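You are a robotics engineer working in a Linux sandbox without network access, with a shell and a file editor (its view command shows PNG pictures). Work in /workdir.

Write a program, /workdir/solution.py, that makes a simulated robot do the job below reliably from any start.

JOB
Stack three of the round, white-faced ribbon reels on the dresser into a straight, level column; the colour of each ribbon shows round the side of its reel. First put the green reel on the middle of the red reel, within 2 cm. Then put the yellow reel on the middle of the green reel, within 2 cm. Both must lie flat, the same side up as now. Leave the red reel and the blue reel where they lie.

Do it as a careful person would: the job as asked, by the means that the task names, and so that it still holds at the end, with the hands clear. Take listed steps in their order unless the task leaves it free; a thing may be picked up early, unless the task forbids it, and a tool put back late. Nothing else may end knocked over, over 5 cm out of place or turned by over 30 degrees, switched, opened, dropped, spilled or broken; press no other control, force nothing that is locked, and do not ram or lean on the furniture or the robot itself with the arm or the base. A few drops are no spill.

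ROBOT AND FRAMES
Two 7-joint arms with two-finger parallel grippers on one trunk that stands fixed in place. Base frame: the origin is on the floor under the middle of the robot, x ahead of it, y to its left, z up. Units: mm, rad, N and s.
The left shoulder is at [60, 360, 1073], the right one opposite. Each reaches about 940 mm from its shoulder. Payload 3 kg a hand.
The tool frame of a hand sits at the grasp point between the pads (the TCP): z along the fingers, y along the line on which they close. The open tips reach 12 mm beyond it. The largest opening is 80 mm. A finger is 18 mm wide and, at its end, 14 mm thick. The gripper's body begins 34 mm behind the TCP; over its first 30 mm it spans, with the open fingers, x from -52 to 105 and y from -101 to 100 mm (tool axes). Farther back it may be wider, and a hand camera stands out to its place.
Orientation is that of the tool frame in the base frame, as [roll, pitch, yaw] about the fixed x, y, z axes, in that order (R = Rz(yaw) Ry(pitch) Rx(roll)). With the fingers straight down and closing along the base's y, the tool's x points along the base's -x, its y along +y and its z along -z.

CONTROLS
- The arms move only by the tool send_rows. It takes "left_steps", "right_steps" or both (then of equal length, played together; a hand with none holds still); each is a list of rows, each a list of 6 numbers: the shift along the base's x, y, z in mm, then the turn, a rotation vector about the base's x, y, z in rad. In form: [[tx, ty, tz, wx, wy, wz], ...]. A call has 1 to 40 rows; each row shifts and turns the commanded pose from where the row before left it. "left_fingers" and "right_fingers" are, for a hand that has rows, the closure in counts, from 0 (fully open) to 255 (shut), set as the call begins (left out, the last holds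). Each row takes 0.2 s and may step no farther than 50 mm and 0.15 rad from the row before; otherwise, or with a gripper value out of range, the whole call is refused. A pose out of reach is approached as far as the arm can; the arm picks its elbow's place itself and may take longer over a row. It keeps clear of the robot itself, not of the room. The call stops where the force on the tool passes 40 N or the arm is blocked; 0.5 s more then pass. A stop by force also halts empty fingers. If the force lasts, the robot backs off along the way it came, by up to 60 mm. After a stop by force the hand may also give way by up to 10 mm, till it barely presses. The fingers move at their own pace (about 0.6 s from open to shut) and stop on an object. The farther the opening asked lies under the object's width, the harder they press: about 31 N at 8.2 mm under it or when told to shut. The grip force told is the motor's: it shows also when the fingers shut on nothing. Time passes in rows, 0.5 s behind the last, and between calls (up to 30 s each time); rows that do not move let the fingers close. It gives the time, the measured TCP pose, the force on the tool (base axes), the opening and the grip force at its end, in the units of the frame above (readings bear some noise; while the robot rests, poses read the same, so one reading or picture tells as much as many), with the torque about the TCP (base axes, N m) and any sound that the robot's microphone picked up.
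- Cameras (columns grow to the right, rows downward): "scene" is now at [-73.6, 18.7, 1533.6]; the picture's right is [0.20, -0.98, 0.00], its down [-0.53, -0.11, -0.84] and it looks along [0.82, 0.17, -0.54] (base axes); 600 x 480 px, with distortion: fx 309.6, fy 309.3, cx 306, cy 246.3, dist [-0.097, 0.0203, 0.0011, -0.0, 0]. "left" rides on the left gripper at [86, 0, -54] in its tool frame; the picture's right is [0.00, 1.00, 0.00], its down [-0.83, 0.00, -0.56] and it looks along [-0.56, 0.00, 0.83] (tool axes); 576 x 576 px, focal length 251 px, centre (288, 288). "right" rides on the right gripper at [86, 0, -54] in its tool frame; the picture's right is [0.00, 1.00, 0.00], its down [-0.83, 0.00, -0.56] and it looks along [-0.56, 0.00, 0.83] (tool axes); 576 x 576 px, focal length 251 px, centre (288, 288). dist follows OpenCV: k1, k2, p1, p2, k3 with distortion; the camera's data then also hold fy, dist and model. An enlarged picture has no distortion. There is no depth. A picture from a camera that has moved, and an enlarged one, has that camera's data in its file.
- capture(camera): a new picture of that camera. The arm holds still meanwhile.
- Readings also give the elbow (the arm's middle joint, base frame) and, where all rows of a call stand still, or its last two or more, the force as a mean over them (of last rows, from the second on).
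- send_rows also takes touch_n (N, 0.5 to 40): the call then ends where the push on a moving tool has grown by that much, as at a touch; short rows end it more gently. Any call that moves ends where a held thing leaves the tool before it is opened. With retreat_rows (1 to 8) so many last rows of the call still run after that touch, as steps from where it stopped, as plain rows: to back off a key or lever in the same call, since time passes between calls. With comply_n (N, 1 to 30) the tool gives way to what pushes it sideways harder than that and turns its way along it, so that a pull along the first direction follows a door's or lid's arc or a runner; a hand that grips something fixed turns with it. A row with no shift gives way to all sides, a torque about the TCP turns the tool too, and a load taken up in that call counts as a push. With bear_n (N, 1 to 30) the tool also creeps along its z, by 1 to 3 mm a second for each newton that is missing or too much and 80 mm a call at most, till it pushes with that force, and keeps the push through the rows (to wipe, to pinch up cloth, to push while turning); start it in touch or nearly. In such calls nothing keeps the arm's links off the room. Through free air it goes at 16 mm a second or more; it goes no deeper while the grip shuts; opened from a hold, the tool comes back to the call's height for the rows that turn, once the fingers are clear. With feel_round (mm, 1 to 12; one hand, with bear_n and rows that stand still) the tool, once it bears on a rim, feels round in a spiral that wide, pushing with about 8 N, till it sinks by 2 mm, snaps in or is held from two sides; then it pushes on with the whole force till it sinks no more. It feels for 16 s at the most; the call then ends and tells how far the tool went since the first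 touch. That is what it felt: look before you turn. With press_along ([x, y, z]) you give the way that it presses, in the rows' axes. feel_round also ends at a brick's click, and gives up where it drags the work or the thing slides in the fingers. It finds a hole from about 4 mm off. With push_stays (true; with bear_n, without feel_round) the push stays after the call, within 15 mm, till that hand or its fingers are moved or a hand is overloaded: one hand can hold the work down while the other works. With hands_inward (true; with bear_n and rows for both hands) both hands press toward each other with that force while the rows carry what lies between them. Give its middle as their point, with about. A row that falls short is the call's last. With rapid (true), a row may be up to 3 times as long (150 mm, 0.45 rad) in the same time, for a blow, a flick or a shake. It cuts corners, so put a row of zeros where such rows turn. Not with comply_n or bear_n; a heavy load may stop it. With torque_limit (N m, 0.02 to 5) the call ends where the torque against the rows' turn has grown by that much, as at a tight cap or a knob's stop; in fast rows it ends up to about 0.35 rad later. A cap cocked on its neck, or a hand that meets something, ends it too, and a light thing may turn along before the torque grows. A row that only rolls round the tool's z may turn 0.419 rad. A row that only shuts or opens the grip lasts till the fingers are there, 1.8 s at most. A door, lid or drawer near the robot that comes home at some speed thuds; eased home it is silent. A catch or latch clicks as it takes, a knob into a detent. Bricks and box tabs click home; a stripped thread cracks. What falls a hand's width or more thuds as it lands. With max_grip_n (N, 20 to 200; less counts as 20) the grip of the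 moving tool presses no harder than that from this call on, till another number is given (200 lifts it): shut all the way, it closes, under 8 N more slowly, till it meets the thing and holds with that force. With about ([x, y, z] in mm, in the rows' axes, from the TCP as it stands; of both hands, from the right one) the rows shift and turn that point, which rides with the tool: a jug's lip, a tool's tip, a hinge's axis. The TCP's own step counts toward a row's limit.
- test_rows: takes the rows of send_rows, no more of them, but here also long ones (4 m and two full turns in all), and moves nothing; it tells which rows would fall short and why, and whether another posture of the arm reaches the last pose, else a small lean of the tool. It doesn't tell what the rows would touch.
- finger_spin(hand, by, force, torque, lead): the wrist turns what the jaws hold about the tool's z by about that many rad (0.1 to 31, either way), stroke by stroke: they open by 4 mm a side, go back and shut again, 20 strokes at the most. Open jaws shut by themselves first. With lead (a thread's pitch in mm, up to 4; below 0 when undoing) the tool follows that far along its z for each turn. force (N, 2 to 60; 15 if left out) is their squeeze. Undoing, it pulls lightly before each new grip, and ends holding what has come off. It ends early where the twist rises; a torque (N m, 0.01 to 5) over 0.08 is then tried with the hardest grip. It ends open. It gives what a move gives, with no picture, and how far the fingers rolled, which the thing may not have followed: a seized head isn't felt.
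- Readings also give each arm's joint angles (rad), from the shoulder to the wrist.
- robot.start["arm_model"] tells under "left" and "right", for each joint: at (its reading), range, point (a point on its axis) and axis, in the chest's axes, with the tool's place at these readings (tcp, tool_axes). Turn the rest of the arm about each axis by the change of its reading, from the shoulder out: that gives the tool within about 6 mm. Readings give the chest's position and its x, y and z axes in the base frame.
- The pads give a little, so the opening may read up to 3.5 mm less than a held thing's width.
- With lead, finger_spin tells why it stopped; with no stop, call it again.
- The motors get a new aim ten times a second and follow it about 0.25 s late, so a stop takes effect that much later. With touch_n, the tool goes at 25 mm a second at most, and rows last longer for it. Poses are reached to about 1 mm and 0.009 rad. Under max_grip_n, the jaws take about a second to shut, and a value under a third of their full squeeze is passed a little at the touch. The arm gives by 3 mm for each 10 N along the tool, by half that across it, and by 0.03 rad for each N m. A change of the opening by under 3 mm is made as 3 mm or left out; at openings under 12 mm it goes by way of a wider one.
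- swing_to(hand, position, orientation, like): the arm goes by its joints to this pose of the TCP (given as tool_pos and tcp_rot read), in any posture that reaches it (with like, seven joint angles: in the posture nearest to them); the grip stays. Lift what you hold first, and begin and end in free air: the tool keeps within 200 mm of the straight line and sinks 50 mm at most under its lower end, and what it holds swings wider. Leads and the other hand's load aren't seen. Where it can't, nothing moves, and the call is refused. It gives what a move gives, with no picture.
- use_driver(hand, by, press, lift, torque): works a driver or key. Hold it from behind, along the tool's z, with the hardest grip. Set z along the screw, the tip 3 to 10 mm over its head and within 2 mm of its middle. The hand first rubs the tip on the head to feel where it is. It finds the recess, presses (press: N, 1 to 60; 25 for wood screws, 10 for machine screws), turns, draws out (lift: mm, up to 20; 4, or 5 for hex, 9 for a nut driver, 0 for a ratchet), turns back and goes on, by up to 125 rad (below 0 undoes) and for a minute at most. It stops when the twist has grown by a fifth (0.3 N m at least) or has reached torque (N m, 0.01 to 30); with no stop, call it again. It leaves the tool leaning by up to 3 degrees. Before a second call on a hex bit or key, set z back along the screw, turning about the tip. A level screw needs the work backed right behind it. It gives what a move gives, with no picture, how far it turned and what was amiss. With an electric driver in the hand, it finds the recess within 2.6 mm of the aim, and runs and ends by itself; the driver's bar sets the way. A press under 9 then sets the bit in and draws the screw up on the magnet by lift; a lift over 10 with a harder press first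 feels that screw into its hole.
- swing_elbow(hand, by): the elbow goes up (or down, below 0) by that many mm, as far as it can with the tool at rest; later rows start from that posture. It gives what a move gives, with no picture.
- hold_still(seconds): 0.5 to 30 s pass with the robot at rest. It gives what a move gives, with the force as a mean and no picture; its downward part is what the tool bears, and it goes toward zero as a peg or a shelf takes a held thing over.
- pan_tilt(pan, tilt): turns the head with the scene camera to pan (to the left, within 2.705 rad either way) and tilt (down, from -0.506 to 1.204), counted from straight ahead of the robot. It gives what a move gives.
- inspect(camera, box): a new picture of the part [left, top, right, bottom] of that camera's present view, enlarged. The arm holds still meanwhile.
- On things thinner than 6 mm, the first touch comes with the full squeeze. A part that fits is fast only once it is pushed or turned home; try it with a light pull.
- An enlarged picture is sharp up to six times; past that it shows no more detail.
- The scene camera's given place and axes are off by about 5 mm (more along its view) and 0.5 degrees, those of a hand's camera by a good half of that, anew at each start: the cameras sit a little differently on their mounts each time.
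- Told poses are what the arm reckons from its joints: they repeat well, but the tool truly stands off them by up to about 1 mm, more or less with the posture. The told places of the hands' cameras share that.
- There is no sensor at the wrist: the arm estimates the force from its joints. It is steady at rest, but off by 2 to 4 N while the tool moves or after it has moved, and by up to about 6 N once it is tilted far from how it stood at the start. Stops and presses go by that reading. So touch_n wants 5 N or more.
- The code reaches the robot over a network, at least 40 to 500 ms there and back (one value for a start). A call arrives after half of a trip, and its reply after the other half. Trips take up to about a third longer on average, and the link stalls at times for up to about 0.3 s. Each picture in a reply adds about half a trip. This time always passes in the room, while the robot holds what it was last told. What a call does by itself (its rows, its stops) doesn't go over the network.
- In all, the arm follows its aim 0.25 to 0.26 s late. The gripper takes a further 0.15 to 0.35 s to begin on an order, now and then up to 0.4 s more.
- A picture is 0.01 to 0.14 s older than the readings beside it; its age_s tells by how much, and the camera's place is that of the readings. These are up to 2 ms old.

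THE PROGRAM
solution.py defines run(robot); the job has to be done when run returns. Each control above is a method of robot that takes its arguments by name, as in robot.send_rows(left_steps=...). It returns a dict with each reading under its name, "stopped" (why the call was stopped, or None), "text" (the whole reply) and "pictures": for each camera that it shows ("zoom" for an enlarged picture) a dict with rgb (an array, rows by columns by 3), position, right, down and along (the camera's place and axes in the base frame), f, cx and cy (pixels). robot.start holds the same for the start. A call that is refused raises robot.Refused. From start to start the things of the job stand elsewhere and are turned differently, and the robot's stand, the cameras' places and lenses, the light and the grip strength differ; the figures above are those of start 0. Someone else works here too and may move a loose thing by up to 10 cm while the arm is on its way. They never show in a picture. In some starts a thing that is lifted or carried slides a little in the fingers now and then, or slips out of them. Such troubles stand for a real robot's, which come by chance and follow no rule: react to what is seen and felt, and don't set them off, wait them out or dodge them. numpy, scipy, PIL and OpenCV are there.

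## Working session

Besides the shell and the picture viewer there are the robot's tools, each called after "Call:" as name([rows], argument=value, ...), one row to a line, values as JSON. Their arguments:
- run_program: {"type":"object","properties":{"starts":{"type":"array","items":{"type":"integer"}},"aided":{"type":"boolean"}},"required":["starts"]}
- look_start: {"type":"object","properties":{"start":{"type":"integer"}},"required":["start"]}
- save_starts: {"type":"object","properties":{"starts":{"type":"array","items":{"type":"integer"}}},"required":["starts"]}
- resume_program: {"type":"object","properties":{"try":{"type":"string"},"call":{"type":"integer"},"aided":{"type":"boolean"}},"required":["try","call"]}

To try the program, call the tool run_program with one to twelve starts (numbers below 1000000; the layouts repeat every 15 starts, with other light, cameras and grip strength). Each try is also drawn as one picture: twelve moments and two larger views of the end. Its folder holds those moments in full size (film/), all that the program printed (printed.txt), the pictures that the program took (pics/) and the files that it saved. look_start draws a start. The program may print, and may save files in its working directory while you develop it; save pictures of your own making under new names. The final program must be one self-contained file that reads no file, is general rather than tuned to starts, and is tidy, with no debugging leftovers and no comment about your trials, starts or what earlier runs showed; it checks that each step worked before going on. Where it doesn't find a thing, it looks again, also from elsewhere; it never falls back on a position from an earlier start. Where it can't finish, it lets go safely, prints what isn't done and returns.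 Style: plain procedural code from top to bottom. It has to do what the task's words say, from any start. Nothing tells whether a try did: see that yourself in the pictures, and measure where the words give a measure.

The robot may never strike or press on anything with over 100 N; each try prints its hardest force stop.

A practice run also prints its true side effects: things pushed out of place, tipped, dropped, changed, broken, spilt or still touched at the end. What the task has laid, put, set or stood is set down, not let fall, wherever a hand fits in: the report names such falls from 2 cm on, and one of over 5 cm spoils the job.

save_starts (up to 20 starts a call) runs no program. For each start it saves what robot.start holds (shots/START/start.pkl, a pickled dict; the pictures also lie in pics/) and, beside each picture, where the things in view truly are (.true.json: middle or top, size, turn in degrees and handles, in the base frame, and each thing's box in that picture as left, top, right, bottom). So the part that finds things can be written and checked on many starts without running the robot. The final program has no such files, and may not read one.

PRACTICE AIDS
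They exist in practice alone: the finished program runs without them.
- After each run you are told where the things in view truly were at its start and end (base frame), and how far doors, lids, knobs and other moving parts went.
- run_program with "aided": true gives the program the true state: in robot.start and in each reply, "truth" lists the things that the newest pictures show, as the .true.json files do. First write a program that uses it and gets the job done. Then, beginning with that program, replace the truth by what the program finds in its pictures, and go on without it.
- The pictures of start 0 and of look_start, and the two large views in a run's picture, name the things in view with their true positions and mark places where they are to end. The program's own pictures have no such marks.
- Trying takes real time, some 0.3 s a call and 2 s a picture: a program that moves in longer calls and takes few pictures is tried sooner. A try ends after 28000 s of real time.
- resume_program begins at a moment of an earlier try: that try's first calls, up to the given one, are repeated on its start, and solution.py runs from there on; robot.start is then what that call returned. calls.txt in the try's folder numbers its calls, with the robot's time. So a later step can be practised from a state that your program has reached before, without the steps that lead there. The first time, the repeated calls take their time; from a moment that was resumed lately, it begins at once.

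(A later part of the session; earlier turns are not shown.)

View /workdir/m_scene0.png

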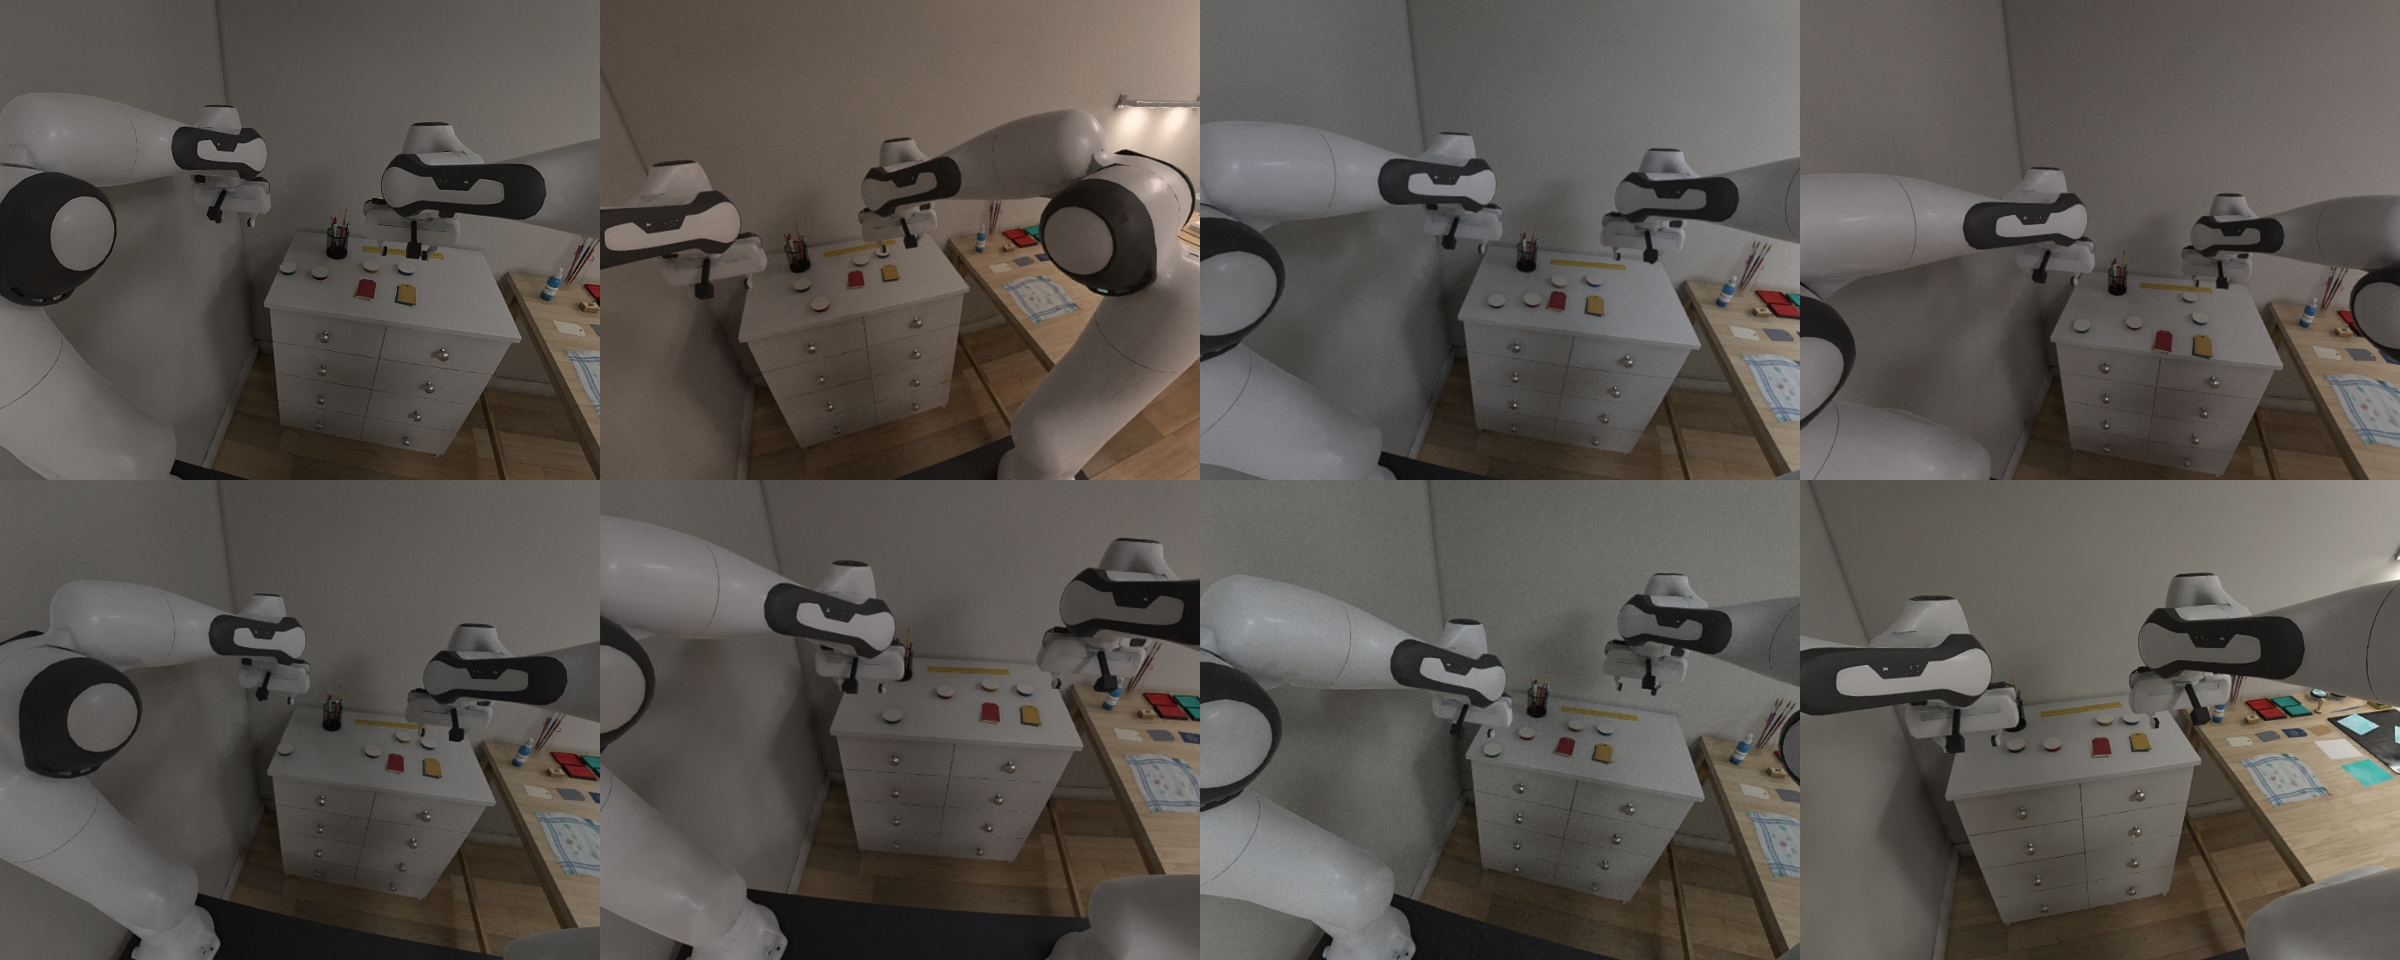

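View /workdir/m_scene1.png

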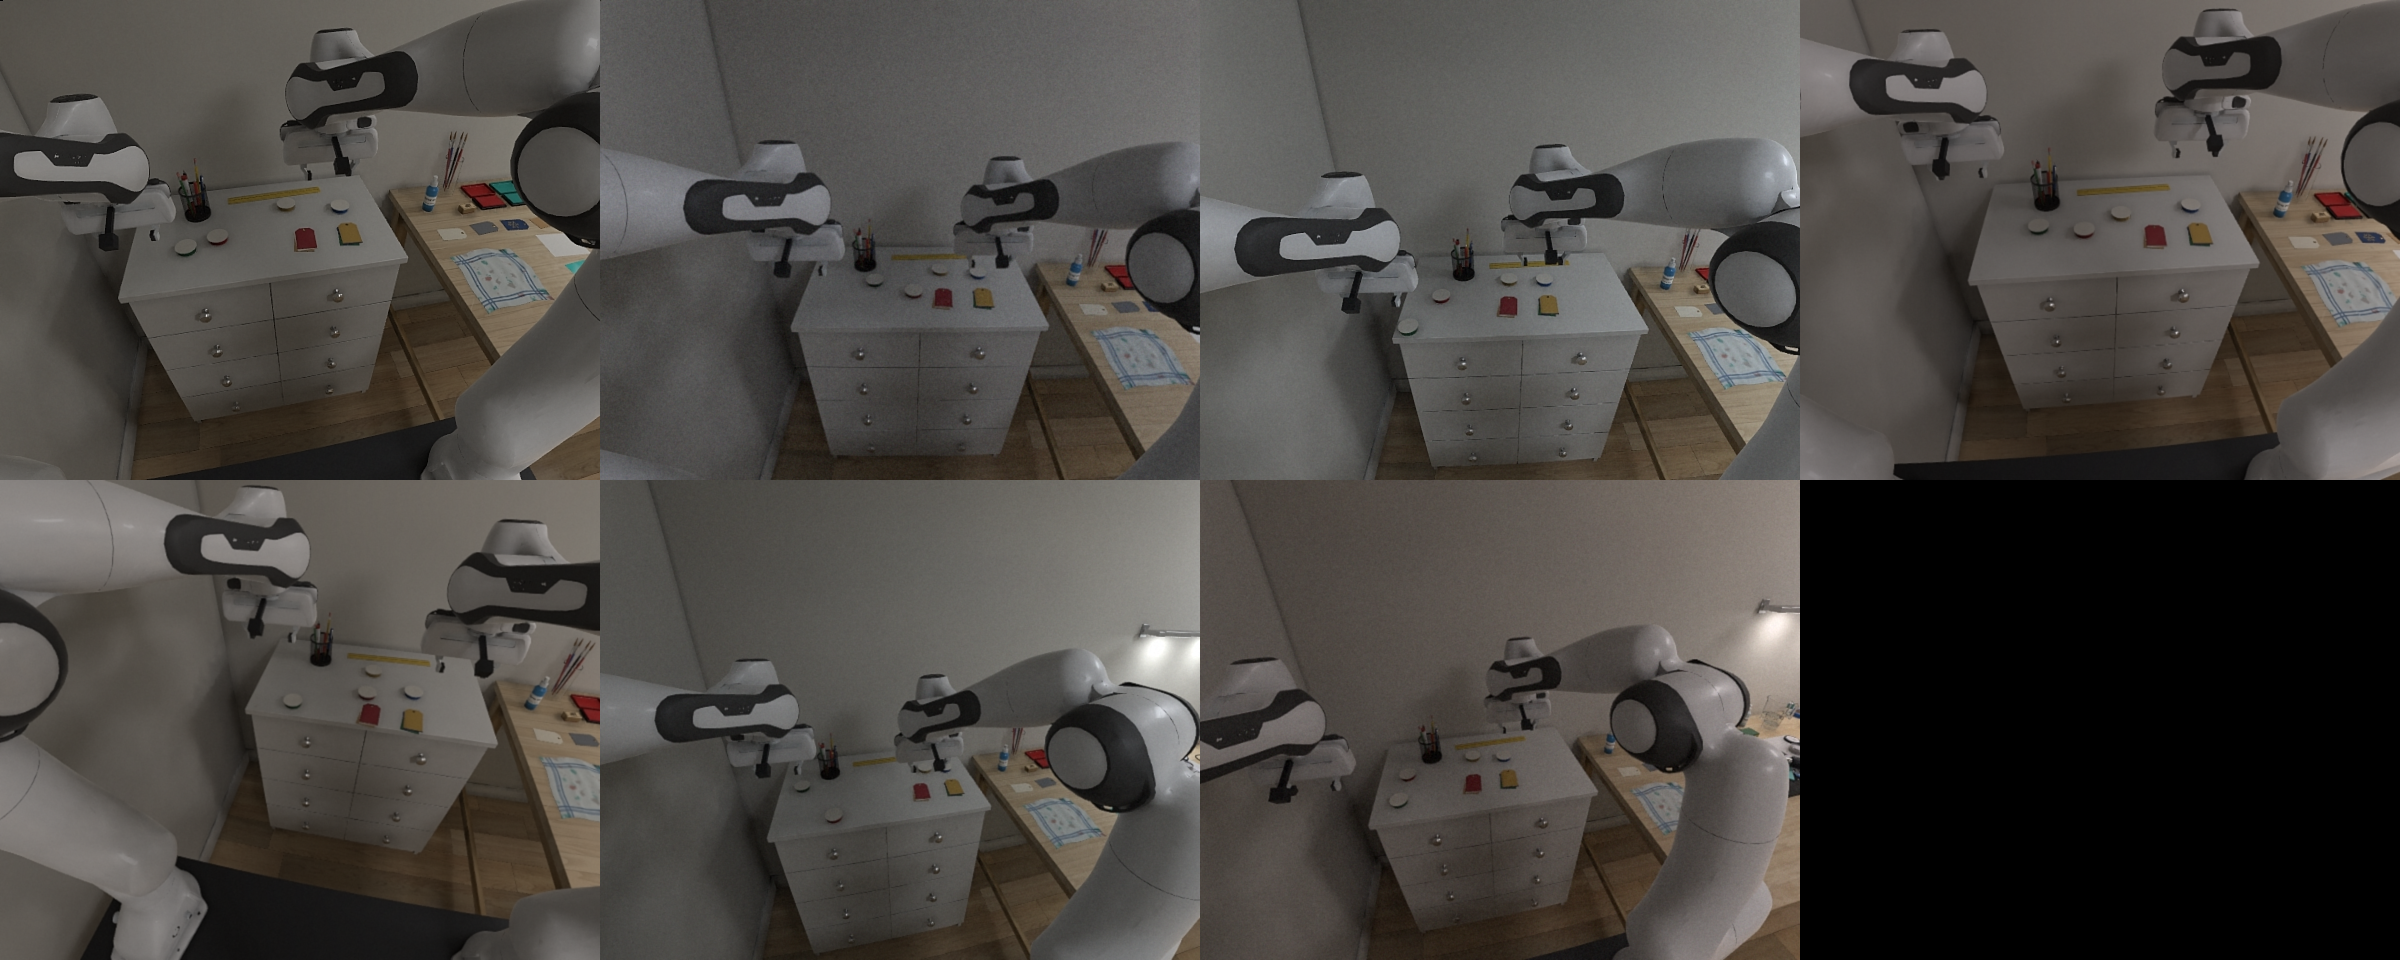

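```bash
cd /workdir; cat > tab.py <<'E'
import pickle,json,sys,glob
import numpy as np
for n in map(int,sys.argv[1:]):
    s=pickle.load(open(f'shots/{n}/start.pkl','rb'))
    print('==',n,s['left_tool_pos'],s['right_tool_pos'],s['head pan, tilt'],s['chest position'], s['pictures']['scene']['f'],s['pictures']['left']['f'],s['pictures']['right']['f'],s['pictures']['left']['rgb'].shape, 'dist' in s['pictures']['left'])
    th={}
    for c in ['scene','left','right']:
        for t in json.load(open(f'shots/{n}/pics/000_{c}.true.json'))['things']:
            if 'size' not in t: print('  ??',t); continue
            th.setdefault((t['name'],tuple(t['centre']),tuple(t['size'])),[]).append(c[0])
    for k,v in th.items():
        if 'tag' in k[0] or k[0] in('pen',): continue
        print('   ',k,''.join(v))
E
python3 tab.py 0 1 2 3 4 5 6 7 8 9 10 11 12 13 14
```

```text
== 0 [595.4, 349.1, 1143.7] [544.1, -84.7, 1136.8] [0.204, 0.571] [-0.0, -0.1, 1073.0] 309.6 251.0 251.0 (576, 576, 3) False
    ('ribbon reel', (767.0, 254.0, 869.0), (60.0, 60.0, 18.0)) slr
    ('ribbon reel', (764.0, 140.0, 869.0), (60.0, 60.0, 18.0)) slr
    ('ribbon reel', (839.0, -32.0, 869.0), (60.0, 60.0, 18.0)) slr
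    ('ribbon reel', (850.0, -155.0, 869.0), (60.0, 60.0, 18.0)) slr
    ('pencil', (883.0, 116.0, 949.0), (172.0, 8.0, 8.0)) slr
    ('marker pen', (913.0, 117.0, 931.0), (135.0, 20.0, 18.0)) slr
== 1 [500.4, 217.7, 1121.7] [569.6, -208.2, 1105.1] [-0.314, 0.569] [-0.2, 0.1, 1073.0] 291.3 251.0 251.0 (576, 576, 3) False
  ?? {'name': 'top right dresser drawer', 'centre': [761.0, -274.0, 735.0], 'handles': [[586.0, -274.0, 751.0]], 'moves': 'slides', 'axis': [-1.0, 0.0, 0.0], 'now': 0.0, 'shut_open': [0.0, 343.0], 'box': [263, 293, 364, 347]}
  ?? {'name': 'top right dresser drawer', 'centre': [761.0, -274.0, 735.0], 'handles': [[586.0, -274.0, 751.0]], 'moves': 'slides', 'axis': [-1.0, 0.0, 0.0], 'now': 0.0, 'shut_open': [0.0, 343.0], 'box': [0, 229, 143, 266]}
  ?? {'name': 'top right dresser drawer', 'centre': [761.0, -274.0, 735.0], 'handles': [[586.0, -274.0, 751.0]], 'moves': 'slides', 'axis': [-1.0, 0.0, 0.0], 'now': 0.0, 'shut_open': [0.0, 343.0], 'box': [120, 192, 371, 226]}
    ('ribbon reel', (778.0, 93.0, 869.0), (60.0, 60.0, 18.0)) slr
    ('ribbon reel', (660.0, 37.0, 869.0), (60.0, 60.0, 18.0)) slr
    ('ribbon reel', (861.0, -133.0, 869.0), (60.0, 60.0, 18.0)) slr
    ('ribbon reel', (891.0, -230.0, 869.0), (60.0, 60.0, 18.0)) slr
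    ('pencil', (883.0, 116.0, 949.0), (172.0, 8.0, 8.0)) slr
== 2 [524.7, 237.4, 1146.2] [587.9, -213.6, 1122.5] [0.182, 0.552] [0.1, -0.1, 1073.0] 281.6 251.0 251.0 (576, 576, 3) False
  ?? {'name': 'top right dresser drawer', 'centre': [711.0, -274.0, 735.0], 'handles': [[536.0, -274.0, 751.0]], 'moves': 'slides', 'axis': [-1.0, 0.0, 0.0], 'now': 0.0, 'shut_open': [0.0, 343.0], 'box': [368, 333, 491, 382]}
  ?? {'name': 'top right dresser drawer', 'centre': [711.0, -274.0, 735.0], 'handles': [[536.0, -274.0, 751.0]], 'moves': 'slides', 'axis': [-1.0, 0.0, 0.0], 'now': 0.0, 'shut_open': [0.0, 343.0], 'box': [0, 187, 126, 213]}
  ?? {'name': 'top right dresser drawer', 'centre': [711.0, -274.0, 735.0], 'handles': [[536.0, -274.0, 751.0]], 'moves': 'slides', 'axis': [-1.0, 0.0, 0.0], 'now': 0.0, 'shut_open': [0.0, 343.0], 'box': [128, 136, 365, 162]}
    ('ribbon reel', (627.0, 175.0, 869.0), (60.0, 60.0, 18.0)) slr
    ('ribbon reel', (653.0, 56.0, 869.0), (60.0, 60.0, 18.0)) slr
    ('ribbon reel', (771.0, -35.0, 869.0), (60.0, 60.0, 18.0)) slr
    ('ribbon reel', (800.0, -165.0, 869.0), (60.0, 60.0, 18.0)) slr
    ('pencil', (833.0, 116.0, 949.0), (172.0, 8.0, 8.0)) slr
    ('marker pen', (863.0, 117.0, 931.0), (135.0, 20.0, 18.0)) slr
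    ('ruler', (920.0, -150.0, 861.0), (312.0, 34.0, 3.0)) slr
== 3 [477.8, 260.4, 1158.5] [648.6, -173.1, 1075.3] [0.182, 0.463] [0.0, -0.0, 1073.0] 264.1 251.0 251.0 (576, 576, 3) False
  ?? {'name': 'top right dresser drawer', 'centre': [711.0, -224.0, 735.0], 'handles': [[536.0, -224.0, 751.0]], 'moves': 'slides', 'axis': [-1.0, 0.0, 0.0], 'now': 0.0, 'shut_open': [0.0, 343.0], 'box': [357, 354, 475, 403]}
  ?? {'name': 'top right dresser drawer', 'centre': [711.0, -224.0, 735.0], 'handles': [[536.0, -224.0, 751.0]], 'moves': 'slides', 'axis': [-1.0, 0.0, 0.0], 'now': 0.0, 'shut_open': [0.0, 343.0], 'box': [0, 206, 147, 237]}
  ?? {'name': 'top right dresser drawer', 'centre': [711.0, -224.0, 735.0], 'handles': [[536.0, -224.0, 751.0]], 'moves': 'slides', 'axis': [-1.0, 0.0, 0.0], 'now': 0.0, 'shut_open': [0.0, 343.0], 'box': [229, 78, 258, 93]}
    ('ribbon reel', (611.0, 241.0, 869.0), (60.0, 60.0, 18.0)) slr
    ('ribbon reel', (658.0, 59.0, 869.0), (60.0, 60.0, 18.0)) slr
    ('ribbon reel', (846.0, -152.0, 869.0), (60.0, 60.0, 18.0)) slr
    ('ribbon reel', (722.0, -180.0, 869.0), (60.0, 60.0, 18.0)) slr
    ('ruler', (920.0, -100.0, 861.0), (312.0, 34.0, 3.0)) slr
    ('pencil', (833.0, 166.0, 949.0), (172.0, 8.0, 8.0)) slr
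    ('pencil', (888.0, 134.0, 949.0), (172.0, 8.0, 8.0)) slr
== 4 [575.4, 246.5, 1140.8] [534.5, -215.3, 1108.9] [0.195, 0.616] [0.1, 0.1, 1072.9] 265.8 251.0 251.0 (576, 576, 3) False
    ('ribbon reel', (659.0, 253.0, 869.0), (60.0, 60.0, 18.0)) slr
    ('ribbon reel', (711.0, -72.0, 869.0), (60.0, 60.0, 18.0)) slr
    ('ribbon reel', (824.0, -195.0, 869.0), (60.0, 60.0, 18.0)) slr
    ('pencil', (833.0, 116.0, 949.0), (172.0, 8.0, 8.0)) slr
    ('ribbon reel', (800.0, -291.0, 869.0), (60.0, 60.0, 18.0)) slr
    ('marker pen', (863.0, 117.0, 931.0), (135.0, 20.0, 18.0)) slr
    ('pencil', (888.0, 84.0, 949.0), (172.0, 8.0, 8.0)) slr
== 5 [540.4, 161.1, 1069.7] [498.0, -316.6, 1140.6] [0.086, 0.731] [-0.2, 0.0, 1072.8] 320.3 251.0 251.0 (576, 576, 3) False
  ?? {'name': 'top left dresser drawer', 'centre': [761.0, 94.0, 735.0], 'handles': [[586.0, 94.0, 751.0]], 'moves': 'slides', 'axis': [-1.0, 0.0, 0.0], 'now': 0.0, 'shut_open': [0.0, 343.0], 'box': [236, 256, 355, 296]}
  ?? {'name': 'top left dresser drawer', 'centre': [761.0, 94.0, 735.0], 'handles': [[586.0, 94.0, 751.0]], 'moves': 'slides', 'axis': [-1.0, 0.0, 0.0], 'now': 0.0, 'shut_open': [0.0, 343.0], 'box': [106, 213, 371, 254]}
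  ?? {'name': 'top left dresser drawer', 'centre': [761.0, 94.0, 735.0], 'handles': [[586.0, 94.0, 751.0]], 'moves': 'slides', 'axis': [-1.0, 0.0, 0.0], 'now': 0.0, 'shut_open': [0.0, 343.0], 'box': [390, 227, 576, 261]}
    ('ribbon reel', (667.0, 105.0, 869.0), (60.0, 60.0, 18.0)) slr
    ('ribbon reel', (807.0, -59.0, 869.0), (60.0, 60.0, 18.0)) slr
    ('ribbon reel', (864.0, -217.0, 869.0), (60.0, 60.0, 18.0)) slr
    ('pencil', (883.0, 116.0, 949.0), (172.0, 8.0, 8.0)) slr
    ('marker pen', (913.0, 117.0, 931.0), (135.0, 20.0, 18.0)) slr
    ('pen pot', (911.0, 100.0, 909.0), (80.0, 80.0, 98.0)) slr
== 6 [490.7, 255.7, 1060.6] [669.1, -148.1, 1149.6] [0.272, 0.646] [-0.1, -0.0, 1073.0] 288.6 251.0 251.0 (576, 576, 3) False
  ?? {'name': 'top right dresser drawer', 'centre': [761.0, -224.0, 735.0], 'handles': [[586.0, -224.0, 751.0]], 'moves': 'slides', 'axis': [-1.0, 0.0, 0.0], 'now': 0.0, 'shut_open': [0.0, 343.0], 'box': [370, 298, 496, 353]}
  ?? {'name': 'top right dresser drawer', 'centre': [761.0, -224.0, 735.0], 'handles': [[586.0, -224.0, 751.0]], 'moves': 'slides', 'axis': [-1.0, 0.0, 0.0], 'now': 0.0, 'shut_open': [0.0, 343.0], 'box': [0, 247, 131, 295]}
  ?? {'name': 'top right dresser drawer', 'centre': [761.0, -224.0, 735.0], 'handles': [[586.0, -224.0, 751.0]], 'moves': 'slides', 'axis': [-1.0, 0.0, 0.0], 'now': 0.0, 'shut_open': [0.0, 343.0], 'box': [227, 115, 250, 135]}
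    ('ribbon reel', (629.0, 252.0, 869.0), (60.0, 60.0, 18.0)) slr
    ('ribbon reel', (749.0, 158.0, 869.0), (60.0, 60.0, 18.0)) slr
    ('ribbon reel', (844.0, -13.0, 869.0), (60.0, 60.0, 18.0)) slr
    ('ribbon reel', (850.0, -121.0, 869.0), (60.0, 60.0, 18.0)) slr
    ('pencil', (883.0, 166.0, 949.0), (172.0, 8.0, 8.0)) slr
    ('ruler', (970.0, -100.0, 861.0), (312.0, 34.0, 3.0)) slr
    ('pencil', (938.0, 134.0, 949.0), (172.0, 8.0, 8.0)) slr
== 7 [501.0, 136.6, 1130.9] [467.8, -279.7, 1150.5] [-0.202, 0.599] [0.1, 0.3, 1073.1] 336.1 251.0 251.0 (576, 576, 3) False
    ('ribbon reel', (826.0, 92.0, 869.0), (60.0, 60.0, 18.0)) slr
    ('ribbon reel', (807.0, -24.0, 869.0), (60.0, 60.0, 18.0)) slr
    ('ribbon reel', (915.0, -218.0, 869.0), (60.0, 60.0, 18.0)) slr
== 8 [514.9, 232.6, 1066.1] [588.6, -195.0, 1122.5] [-0.188, 0.721] [0.0, -0.0, 1073.1] 351.1 251.0 251.0 (576, 576, 3) False
  ?? {'name': 'top left dresser drawer', 'centre': [711.0, 144.0, 735.0], 'handles': [[536.0, 144.0, 751.0]], 'moves': 'slides', 'axis': [-1.0, 0.0, 0.0], 'now': 0.0, 'shut_open': [0.0, 343.0], 'box': [129, 282, 273, 339]}
  ?? {'name': 'top left dresser drawer', 'centre': [711.0, 144.0, 735.0], 'handles': [[536.0, 144.0, 751.0]], 'moves': 'slides', 'axis': [-1.0, 0.0, 0.0], 'now': 0.0, 'shut_open': [0.0, 343.0], 'box': [79, 199, 356, 239]}
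  ?? {'name': 'top left dresser drawer', 'centre': [711.0, 144.0, 735.0], 'handles': [[536.0, 144.0, 751.0]], 'moves': 'slides', 'axis': [-1.0, 0.0, 0.0], 'now': 0.0, 'shut_open': [0.0, 343.0], 'box': [377, 139, 576, 164]}
    ('ribbon reel', (693.0, 176.0, 869.0), (60.0, 60.0, 18.0)) slr
    ('ribbon reel', (722.0, 88.0, 869.0), (60.0, 60.0, 18.0)) slr
    ('ribbon reel', (844.0, -128.0, 869.0), (60.0, 60.0, 18.0)) slr
    ('pencil', (833.0, 166.0, 949.0), (172.0, 8.0, 8.0)) slr
    ('ribbon reel', (800.0, -293.0, 869.0), (60.0, 60.0, 18.0)) slr
    ('marker pen', (863.0, 167.0, 931.0), (135.0, 20.0, 18.0)) slr
    ('pen pot', (861.0, 150.0, 909.0), (80.0, 80.0, 98.0)) slr
== 9 [509.4, 235.7, 1127.1] [633.7, -220.8, 1060.0] [0.009, 0.534] [-0.2, -0.0, 1073.0] 325.8 251.0 251.0 (576, 576, 3) False
  ?? {'name': 'top right dresser drawer', 'centre': [761.0, -224.0, 735.0], 'handles': [[586.0, -224.0, 751.0]], 'moves': 'slides', 'axis': [-1.0, 0.0, 0.0], 'now': 0.0, 'shut_open': [0.0, 343.0], 'box': [319, 331, 441, 367]}
  ?? {'name': 'top right dresser drawer', 'centre': [761.0, -224.0, 735.0], 'handles': [[586.0, -224.0, 751.0]], 'moves': 'slides', 'axis': [-1.0, 0.0, 0.0], 'now': 0.0, 'shut_open': [0.0, 343.0], 'box': [0, 221, 157, 257]}
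  ?? {'name': 'top right dresser drawer', 'centre': [761.0, -224.0, 735.0], 'handles': [[586.0, -224.0, 751.0]], 'moves': 'slides', 'axis': [-1.0, 0.0, 0.0], 'now': 0.0, 'shut_open': [0.0, 343.0], 'box': [140, 144, 429, 176]}
    ('ribbon reel', (808.0, 107.0, 869.0), (60.0, 60.0, 18.0)) slr
    ('ribbon reel', (749.0, -24.0, 869.0), (60.0, 60.0, 18.0)) slr
    ('ribbon reel', (870.0, -121.0, 869.0), (60.0, 60.0, 18.0)) slr
    ('ribbon reel', (850.0, -253.0, 869.0), (60.0, 60.0, 18.0)) slr
    ('ruler', (970.0, -100.0, 861.0), (312.0, 34.0, 3.0)) slr
    ('pencil', (883.0, 166.0, 949.0), (172.0, 8.0, 8.0)) slr
== 10 [476.2, 253.3, 1097.2] [602.9, -132.1, 1111.5] [-0.056, 0.524] [0.0, -0.0, 1072.9] 320.0 251.0 251.0 (576, 576, 3) False
  ?? {'name': 'top right dresser drawer', 'centre': [761.0, -274.0, 735.0], 'handles': [[586.0, -274.0, 751.0]], 'moves': 'slides', 'axis': [-1.0, 0.0, 0.0], 'now': 0.0, 'shut_open': [0.0, 343.0], 'box': [321, 334, 440, 375]}
  ?? {'name': 'top right dresser drawer', 'centre': [761.0, -274.0, 735.0], 'handles': [[586.0, -274.0, 751.0]], 'moves': 'slides', 'axis': [-1.0, 0.0, 0.0], 'now': 0.0, 'shut_open': [0.0, 343.0], 'box': [0, 245, 121, 287]}
  ?? {'name': 'top right dresser drawer', 'centre': [761.0, -274.0, 735.0], 'handles': [[586.0, -274.0, 751.0]], 'moves': 'slides', 'axis': [-1.0, 0.0, 0.0], 'now': 0.0, 'shut_open': [0.0, 343.0], 'box': [61, 167, 316, 198]}
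    ('ribbon reel', (632.0, 246.0, 869.0), (60.0, 60.0, 18.0)) slr
    ('ribbon reel', (774.0, 166.0, 869.0), (60.0, 60.0, 18.0)) slr
    ('ribbon reel', (859.0, -64.0, 869.0), (60.0, 60.0, 18.0)) slr
    ('ribbon reel', (850.0, -189.0, 869.0), (60.0, 60.0, 18.0)) slr
    ('pencil', (883.0, 116.0, 949.0), (172.0, 8.0, 8.0)) slr
    ('pencil', (938.0, 84.0, 949.0), (172.0, 8.0, 8.0)) slr
    ('marker pen', (913.0, 117.0, 931.0), (135.0, 20.0, 18.0)) slr
== 11 [621.1, 251.7, 1122.5] [637.5, -273.0, 1140.8] [-0.084, 0.74] [-0.0, -0.2, 1072.9] 357.6 251.0 251.0 (576, 576, 3) False
    ('ribbon reel', (734.0, 119.0, 869.0), (60.0, 60.0, 18.0)) slr
    ('ribbon reel', (707.0, -11.0, 869.0), (60.0, 60.0, 18.0)) slr
    ('ribbon reel', (776.0, -124.0, 869.0), (60.0, 60.0, 18.0)) slr
    ('pencil', (833.0, 116.0, 949.0), (172.0, 8.0, 8.0)) slr
    ('ribbon reel', (800.0, -344.0, 869.0), (60.0, 60.0, 18.0)) slr
    ('marker pen', (863.0, 117.0, 931.0), (135.0, 20.0, 18.0)) slr
    ('pencil', (888.0, 84.0, 949.0), (172.0, 8.0, 8.0)) slr
== 12 [538.8, 213.9, 1160.9] [521.2, -210.0, 1138.7] [0.18, 0.791] [-0.1, 0.1, 1072.8] 313.5 251.0 251.0 (576, 576, 3) False
    ('ribbon reel', (650.0, 197.0, 869.0), (60.0, 60.0, 18.0)) slr
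    ('ribbon reel', (737.0, -30.0, 869.0), (60.0, 60.0, 18.0)) slr
    ('ribbon reel', (867.0, -46.0, 869.0), (60.0, 60.0, 18.0)) slr
    ('ribbon reel', (771.0, -180.0, 869.0), (60.0, 60.0, 18.0)) slr
    ('pencil', (883.0, 166.0, 949.0), (172.0, 8.0, 8.0)) slr
    ('marker pen', (913.0, 167.0, 931.0), (135.0, 20.0, 18.0)) slr
== 13 [544.2, 184.0, 1139.5] [596.2, -227.1, 1064.3] [-0.204, 0.463] [0.1, -0.0, 1073.0] 275.9 251.0 251.0 (576, 576, 3) False
  ?? {'name': 'top right dresser drawer', 'centre': [761.0, -274.0, 735.0], 'handles': [[586.0, -274.0, 751.0]], 'moves': 'slides', 'axis': [-1.0, 0.0, 0.0], 'now': 0.0, 'shut_open': [0.0, 343.0], 'box': [286, 331, 385, 377]}
  ?? {'name': 'top right dresser drawer', 'centre': [761.0, -274.0, 735.0], 'handles': [[586.0, -274.0, 751.0]], 'moves': 'slides', 'axis': [-1.0, 0.0, 0.0], 'now': 0.0, 'shut_open': [0.0, 343.0], 'box': [0, 202, 158, 234]}
  ?? {'name': 'top right dresser drawer', 'centre': [761.0, -274.0, 735.0], 'handles': [[586.0, -274.0, 751.0]], 'moves': 'slides', 'axis': [-1.0, 0.0, 0.0], 'now': 0.0, 'shut_open': [0.0, 343.0], 'box': [111, 175, 395, 211]}
    ('ribbon reel', (833.0, 203.0, 869.0), (60.0, 60.0, 18.0)) slr
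    ('ribbon reel', (650.0, 79.0, 869.0), (60.0, 60.0, 18.0)) slr
    ('ribbon reel', (862.0, -293.0, 869.0), (60.0, 60.0, 18.0)) slr
    ('ribbon reel', (850.0, -378.0, 869.0), (60.0, 60.0, 18.0)) slr
    ('pencil', (883.0, 116.0, 949.0), (172.0, 8.0, 8.0)) slr
    ('marker pen', (913.0, 117.0, 931.0), (135.0, 20.0, 18.0)) slr
    ('ruler', (970.0, -150.0, 861.0), (312.0, 34.0, 3.0)) slr
== 14 [423.1, 305.0, 1135.9] [661.5, -206.2, 1081.9] [-0.195, 0.541] [-0.1, 0.1, 1072.9] 275.1 251.0 251.0 (576, 576, 3) False
  ?? {'name': 'top right dresser drawer', 'centre': [711.0, -274.0, 735.0], 'handles': [[536.0, -274.0, 751.0]], 'moves': 'slides', 'axis': [-1.0, 0.0, 0.0], 'now': 0.0, 'shut_open': [0.0, 343.0], 'box': [289, 316, 392, 362]}
  ?? {'name': 'top right dresser drawer', 'centre': [711.0, -274.0, 735.0], 'handles': [[536.0, -274.0, 751.0]], 'moves': 'slides', 'axis': [-1.0, 0.0, 0.0], 'now': 0.0, 'shut_open': [0.0, 343.0], 'box': [0, 239, 110, 274]}
  ?? {'name': 'top right dresser drawer', 'centre': [711.0, -274.0, 735.0], 'handles': [[536.0, -274.0, 751.0]], 'moves': 'slides', 'axis': [-1.0, 0.0, 0.0], 'now': 0.0, 'shut_open': [0.0, 343.0], 'box': [214, 69, 244, 81]}
    ('ribbon reel', (629.0, 202.0, 869.0), (60.0, 60.0, 18.0)) slr
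    ('ribbon reel', (758.0, 185.0, 869.0), (60.0, 60.0, 18.0)) slr
    ('ribbon reel', (825.0, -63.0, 869.0), (60.0, 60.0, 18.0)) slr
    ('ribbon reel', (800.0, -184.0, 869.0), (60.0, 60.0, 18.0)) slr
    ('ruler', (920.0, -150.0, 861.0), (312.0, 34.0, 3.0)) slr
    ('pencil', (833.0, 116.0, 949.0), (172.0, 8.0, 8.0)) slr
    ('pencil', (888.0, 84.0, 949.0), (172.0, 8.0, 8.0)) slr
```

View /workdir/m_right0.png

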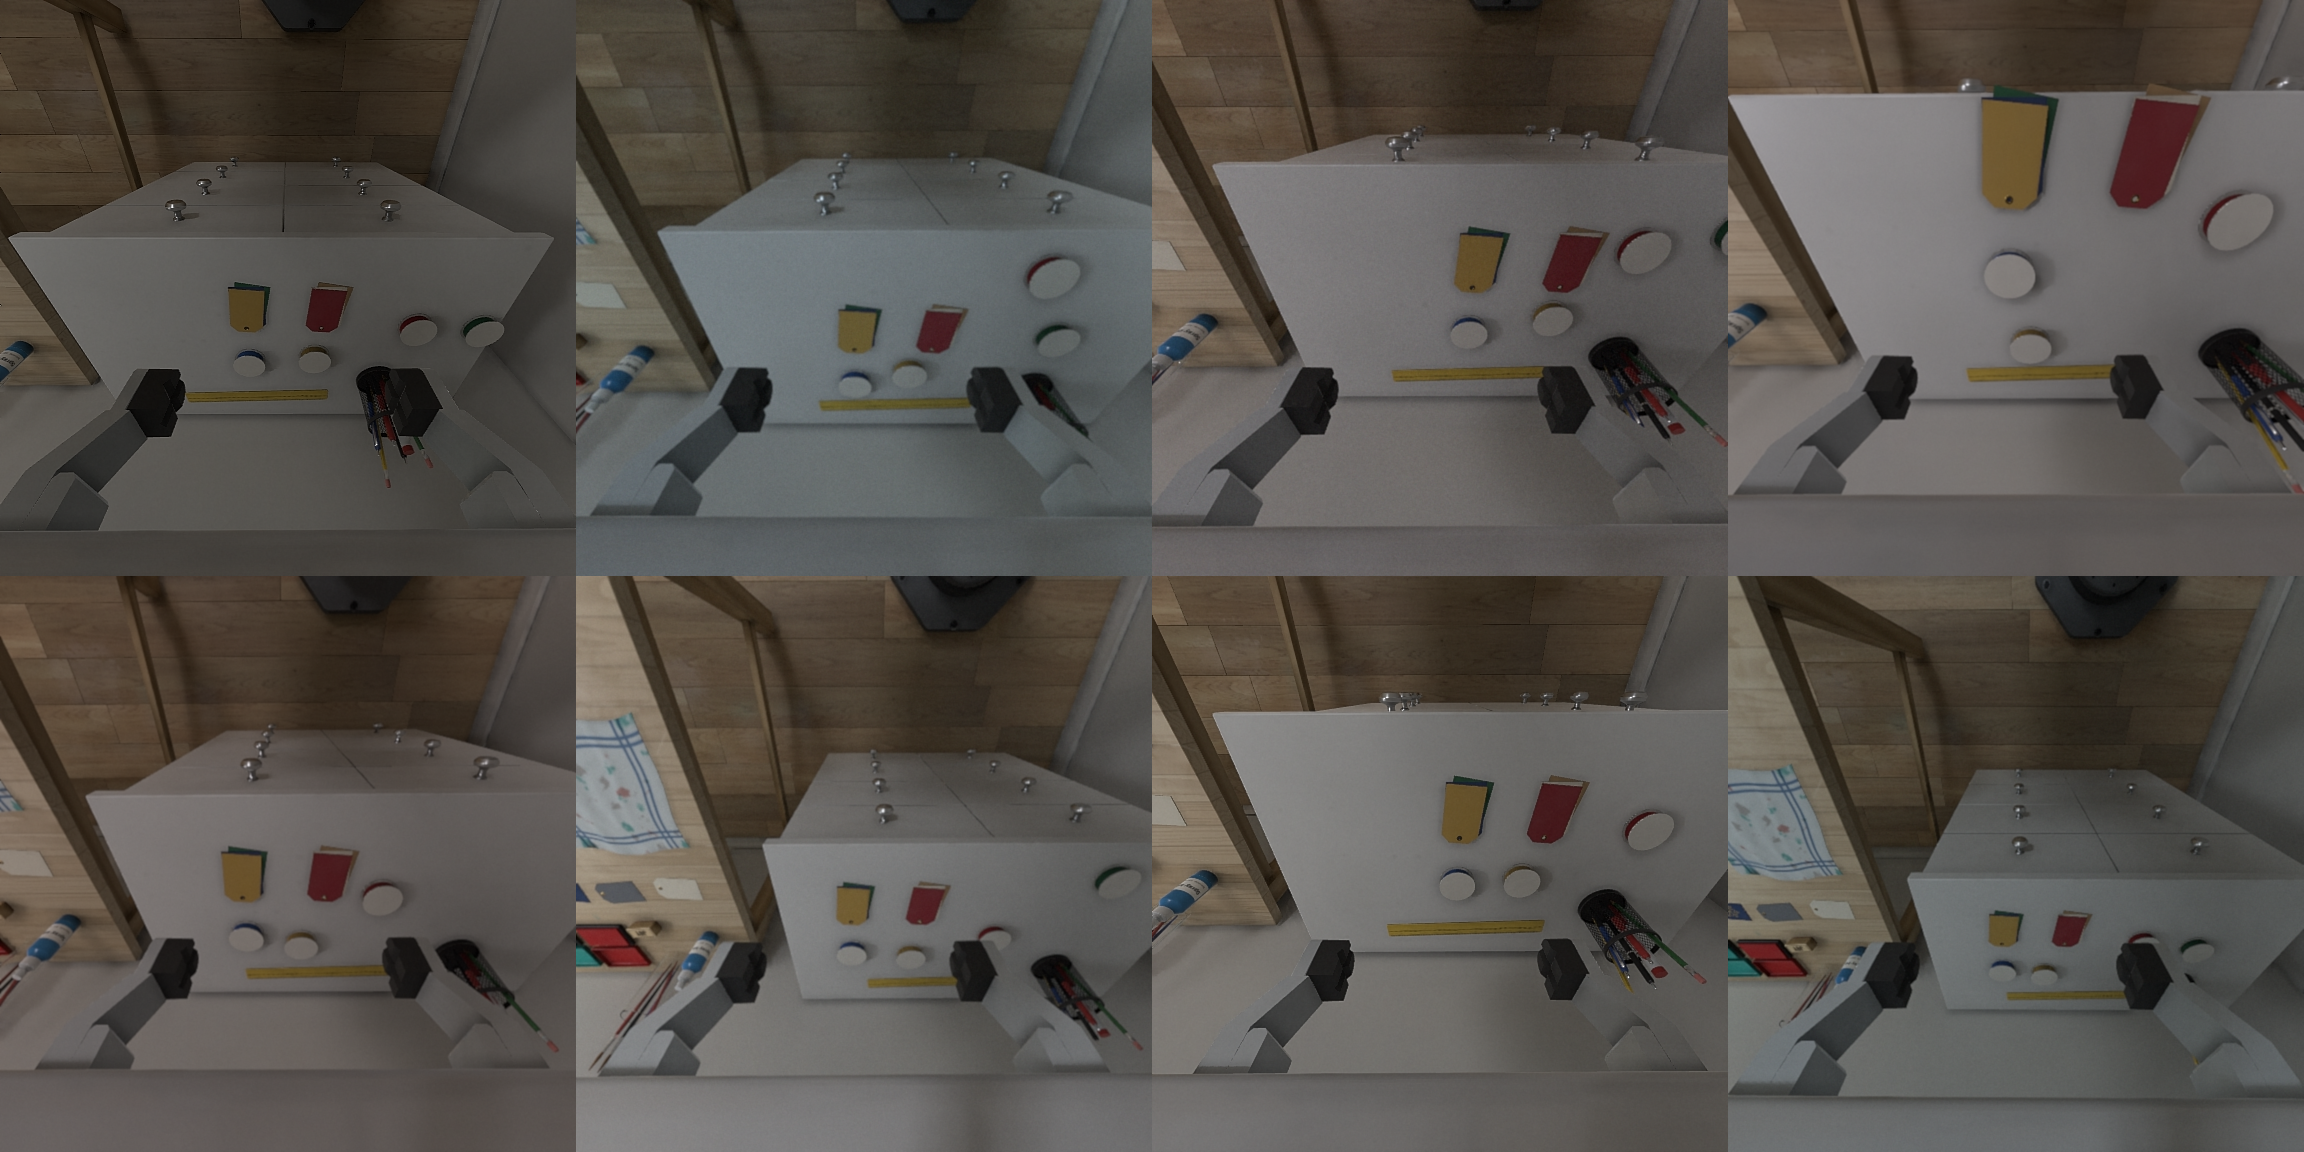

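```bash
cd /workdir; python3 -c "
import pickle,numpy as np
from scipy.spatial.transform import Rotation as Ro
for n in range(15):
    s=pickle.load(open(f'shots/{n}/start.pkl','rb'))
    o=[]
    for h in ['left','right']:
        R=Ro.from_euler('xyz',s[h+'_tcp_rot']).as_matrix();p=s['pictures'][h]
        o+= [np.round(R.T@(p['position']-s[h+'_tool_pos']),1),np.round(R.T@p['along'],3)]
    print(n,*o,s['pictures']['scene']['position'])
"
cat > solution.py <<'E'
import numpy as np, pickle
from scipy.spatial.transform import Rotation as Ro
def move(robot,st,hand,pos,R,**k):
    p0=np.array(st[hand+'_tool_pos']);R0=Ro.from_euler('xyz',st[hand+'_tcp_rot'])
    d=np.array(pos)-p0;w=(Ro.from_matrix(R)*R0.inv()).as_rotvec()
    n=int(max(np.linalg.norm(d)/30,np.linalg.norm(w)/.1))+1
    return robot.send_rows(**{hand+'_steps':[list(d/n)+list(w/n)]*n},**k)
def proj(p,X):
    d=np.array(X)-p['position'];return np.array([d@p['right'],d@p['down']])/(d@p['along'])*p['f']+[p['cx'],p['cy']]
def run(robot):
    st=robot.start
    p=st['pictures']['scene']
    c=proj(p,[780,0,870])
    r=robot.inspect(camera='scene',box=[int(c[0]-120),int(c[1]-60),int(c[0]+120),int(c[1]+60)])
    print(r['text']); print({k:(v if k!='rgb' else v.shape) for k,v in r['pictures']['zoom'].items()})
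    p=st['pictures']['right']
    c=proj(p,[839,-32,870])
    r=robot.inspect(camera='right',box=[int(c[0]-48),int(c[1]-48),int(c[0]+48),int(c[1]+48)])
    print(r['text']); print({k:(v if k!='rgb' else v.shape) for k,v in r['pictures']['zoom'].items()})
    r=robot.inspect(camera='right',box=[200,230,520,430])
    print({k:(v if k!='rgb' else v.shape) for k,v in r['pictures']['zoom'].items()})
    # profile
    T=np.array([520,-60,1100.]);v=T-st['pictures']['scene']['position'];v[2]+=60;v/=np.linalg.norm(v)
    y=v;z=np.array([0,0,-1.]);z-=y*(z@y);z/=np.linalg.norm(z);x=np.cross(y,z)
    R=np.array([x,y,z]).T
    st=move(robot,st,'right',T,R)
    print(st['text'],list(st['pictures']))
    p=robot.capture(camera='scene')['pictures']['scene']
    c=proj(p,T-70*z)
    r=robot.inspect(camera='scene',box=[int(c[0]-75),int(c[1]-75),int(c[0]+75),int(c[1]+75)])
    pickle.dump((st,r),open('profile.pkl','wb'))
    t=robot.test_rows(left_steps=[[250,-380,-260,0,0,0]])
    print(t)
E
```

```text
0 [ 86.8   0.5 -54.1] [-0.562 -0.     0.827] [ 86.8   0.1 -54.1] [-0.562  0.001  0.827] [ -73.6   18.7 1533.6]
1 [ 87.1   0.3 -53.7] [-0.563 -0.001  0.826] [ 86.8   0.1 -53.9] [-0.563 -0.     0.826] [ -76.2  -28.5 1533.7]
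2 [ 85.8  -1.1 -53.8] [-0.562  0.001  0.827] [ 85.9  -0.7 -53.9] [-0.562 -0.001  0.827] [ -72.8   16.7 1535.2]
3 [ 87.1  -0.4 -54. ] [-0.563 -0.     0.827] [ 87.2  -0.2 -53.8] [-0.564  0.001  0.826] [ -70.6   17.1 1543.6]
4 [ 87.2  -0.5 -53.7] [-0.563 -0.001  0.827] [ 86.6  -0.2 -54.1] [-0.562 -0.     0.827] [ -74.9   17.7 1529.4]
5 [ 86.7   0.7 -53.9] [-0.564  0.001  0.826] [ 86.6   0.3 -54. ] [-0.564  0.     0.826] [ -78.     7.4 1519.1]
6 [ 86.6   1.  -54. ] [-0.563 -0.     0.827] [ 86.4   0.5 -53.7] [-0.563  0.001  0.827] [ -77.6   24.1 1526.6]
7 [ 85.3  -0.3 -53.6] [-0.562 -0.002  0.827] [ 85.6  -0.2 -53.6] [-0.562 -0.002  0.827] [ -74.5  -18.3 1531. ]
8 [ 86.3  -0.8 -53.7] [-0.561 -0.001  0.828] [ 86.6  -1.  -53.9] [-0.562 -0.001  0.827] [ -78.8  -16.2 1520. ]
9 [ 87.   -0.  -53.7] [-0.563  0.001  0.826] [ 86.7  -0.2 -54. ] [-0.563  0.002  0.826] [-6.8100e+01  8.0000e-01  1.5354e+03]
10 [ 85.6  -0.6 -54.1] [-0.561 -0.001  0.828] [ 85.7  -0.4 -53.9] [-0.561 -0.002  0.828] [ -70.6   -5.1 1538. ]
11 [ 85.   -0.1 -54.2] [-0.563 -0.001  0.827] [ 85.5  -0.1 -54.1] [-0.563 -0.002  0.827] [ -78.4   -7.3 1518.3]
12 [ 86.7   0.8 -54. ] [-0.563 -0.002  0.827] [ 86.5   0.6 -54. ] [-0.563 -0.001  0.826] [ -81.7   15.1 1514.2]
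13 [ 86.8   1.1 -54. ] [-0.563 -0.     0.827] [ 86.5   0.3 -53.9] [-0.562  0.001  0.827] [ -71.1  -19.2 1543.7]
14 [ 85.3   0.6 -53.9] [-0.563 -0.001  0.826] [ 85.7   0.2 -53.7] [-0.562  0.     0.827] [ -72.7  -18.  1536.3]
```

Call:
run_program(starts=[0])

```text
start 0: the program ran to its end; ended at 5 s after 7 calls; force stops 0; side effects: none; picture: runs/002_start0/film.png
truly, at the start (base frame, mm): ribbon reel middle [767.0, 254.0, 869.0], turned -31.0 degrees; ribbon reel middle [764.0, 140.0, 869.0], turned -140.0 degrees; ribbon reel middle [839.0, -32.0, 869.0], turned -34.0 degrees; spare gift tag middle [720.0, -145.0, 861.0], turned -10.0 degrees; spare gift tag middle [724.0, -148.0, 862.0], turned 0.0 degrees; spare gift tag middle [720.0, -15.0, 861.0], turned -10.0 degrees; spare gift tag middle [724.0, -18.0, 862.0], turned 0.0 degrees; spare gift tag middle [728.0, -21.0, 864.0], turned -5.0 degrees; spare gift tag middle [728.0, -151.0, 864.0], turned -5.0 degrees; ribbon reel middle [850.0, -155.0, 869.0], turned -90.0 degrees; pencil middle [883.0, 116.0, 949.0], turned -29.0 degrees; pen middle [886.0, 85.0, 935.0], turned 29.0 degrees; pen middle [909.0, 72.0, 935.0], turned 91.0 degrees; marker pen middle [913.0, 117.0, 931.0], turned 17.0 degrees
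truly, at the end (base frame, mm): ribbon reel middle [767.0, 254.0, 869.0], turned -31.0 degrees; ribbon reel middle [764.0, 140.0, 869.0], turned -140.0 degrees; ribbon reel middle [839.0, -32.0, 869.0], turned -34.0 degrees; spare gift tag middle [720.0, -15.0, 861.0], turned -10.0 degrees; spare gift tag middle [724.0, -18.0, 862.0], turned 0.0 degrees; spare gift tag middle [728.0, -21.0, 864.0], turned -5.0 degrees; spare gift tag middle [720.0, -145.0, 861.0], turned -10.0 degrees; spare gift tag middle [724.0, -148.0, 862.0], turned 0.0 degrees; spare gift tag middle [728.0, -151.0, 864.0], turned -5.0 degrees; ribbon reel middle [850.0, -155.0, 869.0], turned -90.0 degrees; pencil middle [883.0, 116.0, 949.0], turned -29.0 degrees; pen middle [886.0, 85.0, 935.0], turned 29.0 degrees; pen middle [909.0, 72.0, 935.0], turned 91.0 degrees; marker pen middle [913.0, 117.0, 931.0], turned 17.0 degrees
2.42 times; it has an f, cx and cy of its own
{'position': array([ -73.6,   18.7, 1533.6]), 'right': array([ 0.2022, -0.9793,  0.    ]), 'down': array([-0.5285, -0.1091, -0.8419]), 'along': array([ 0.8245,  0.1703, -0.5397]), 'f': 750.0, 'cx': 159.2, 'cy': 159.3, 'age_s': 0.018, 'rgb': (479, 600, 3)}
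6.00 times; it has an f, cx and cy of its own
{'position': array([ 457.2,  -84.6, 1190.9]), 'right': array([-7.e-04,  1.e+00, -3.e-04]), 'down': array([8.273e-01, 8.000e-04, 5.617e-01]), 'along': array([ 5.617e-01,  1.000e-04, -8.273e-01]), 'f': 1506.1, 'cx': 126.0, 'cy': -132.0, 'age_s': 0.018, 'rgb': (576, 576, 3)}
{'position': array([ 457.2,  -84.5, 1190.9]), 'right': array([-7.e-04,  1.e+00, -2.e-04]), 'down': array([8.273e-01, 6.000e-04, 5.617e-01]), 'along': array([ 5.617e-01,  2.000e-04, -8.273e-01]), 'f': 451.8, 'cx': 158.4, 'cy': 212.4, 'age_s': 0.03, 'rgb': (576, 576, 3)}
time_s: 4.8
left_tool_pos: [595.4, 348.7, 1143.8]
left_tcp_rot: [3.141, 0.0, 3.141]
left_wrist_force: [0.7, 1.0, 0.8]
left_torque: [0.05, 0.26, -0.19]
left_width: 80.0
left_grip_force: 0.1
left_joint angles: [0.03, -0.079, -0.009, 1.974, 0.0, 1.248, 0.021]
left_elbow: [116.9, 358.9, 1395.2]
right_tool_pos: [520.6, -59.2, 1100.9]
right_tcp_rot: [-2.581, -0.002, 1.44]
right_wrist_force: [0.2, 1.5, 0.2]
right_torque: [-0.07, 0.06, -0.01]
right_width: 80.0
right_grip_force: 0.1
right_joint angles: [0.789, 0.305, -0.386, 1.587, 0.389, 1.765, 2.072]
right_elbow: [200.1, -263.1, 1351.9]
right joints allow a turn about the tool's z of: [0.0, -5.76]
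chest position: [-0.0, -0.2, 1073.0]
chest axes: [[1.0, -0.0001, 0.0], [0.0001, 1.0, 0.0001], [0.0, -0.0001, 1.0]]
head pan, tilt: [0.204, 0.571] []
{'stopped': None, 'text': 'left hand would fall short: row 1 (row 1: the arm would meet the other arm; short by 107.0 mm and 0.0 rad; no clear posture reaches the last pose from here)', 'left hand would fall short': 'row 1 (row 1: the arm would meet the other arm; short by 107.0 mm and 0.0 rad; no clear posture reaches the last pose from here)', 'pictures': {}}
```

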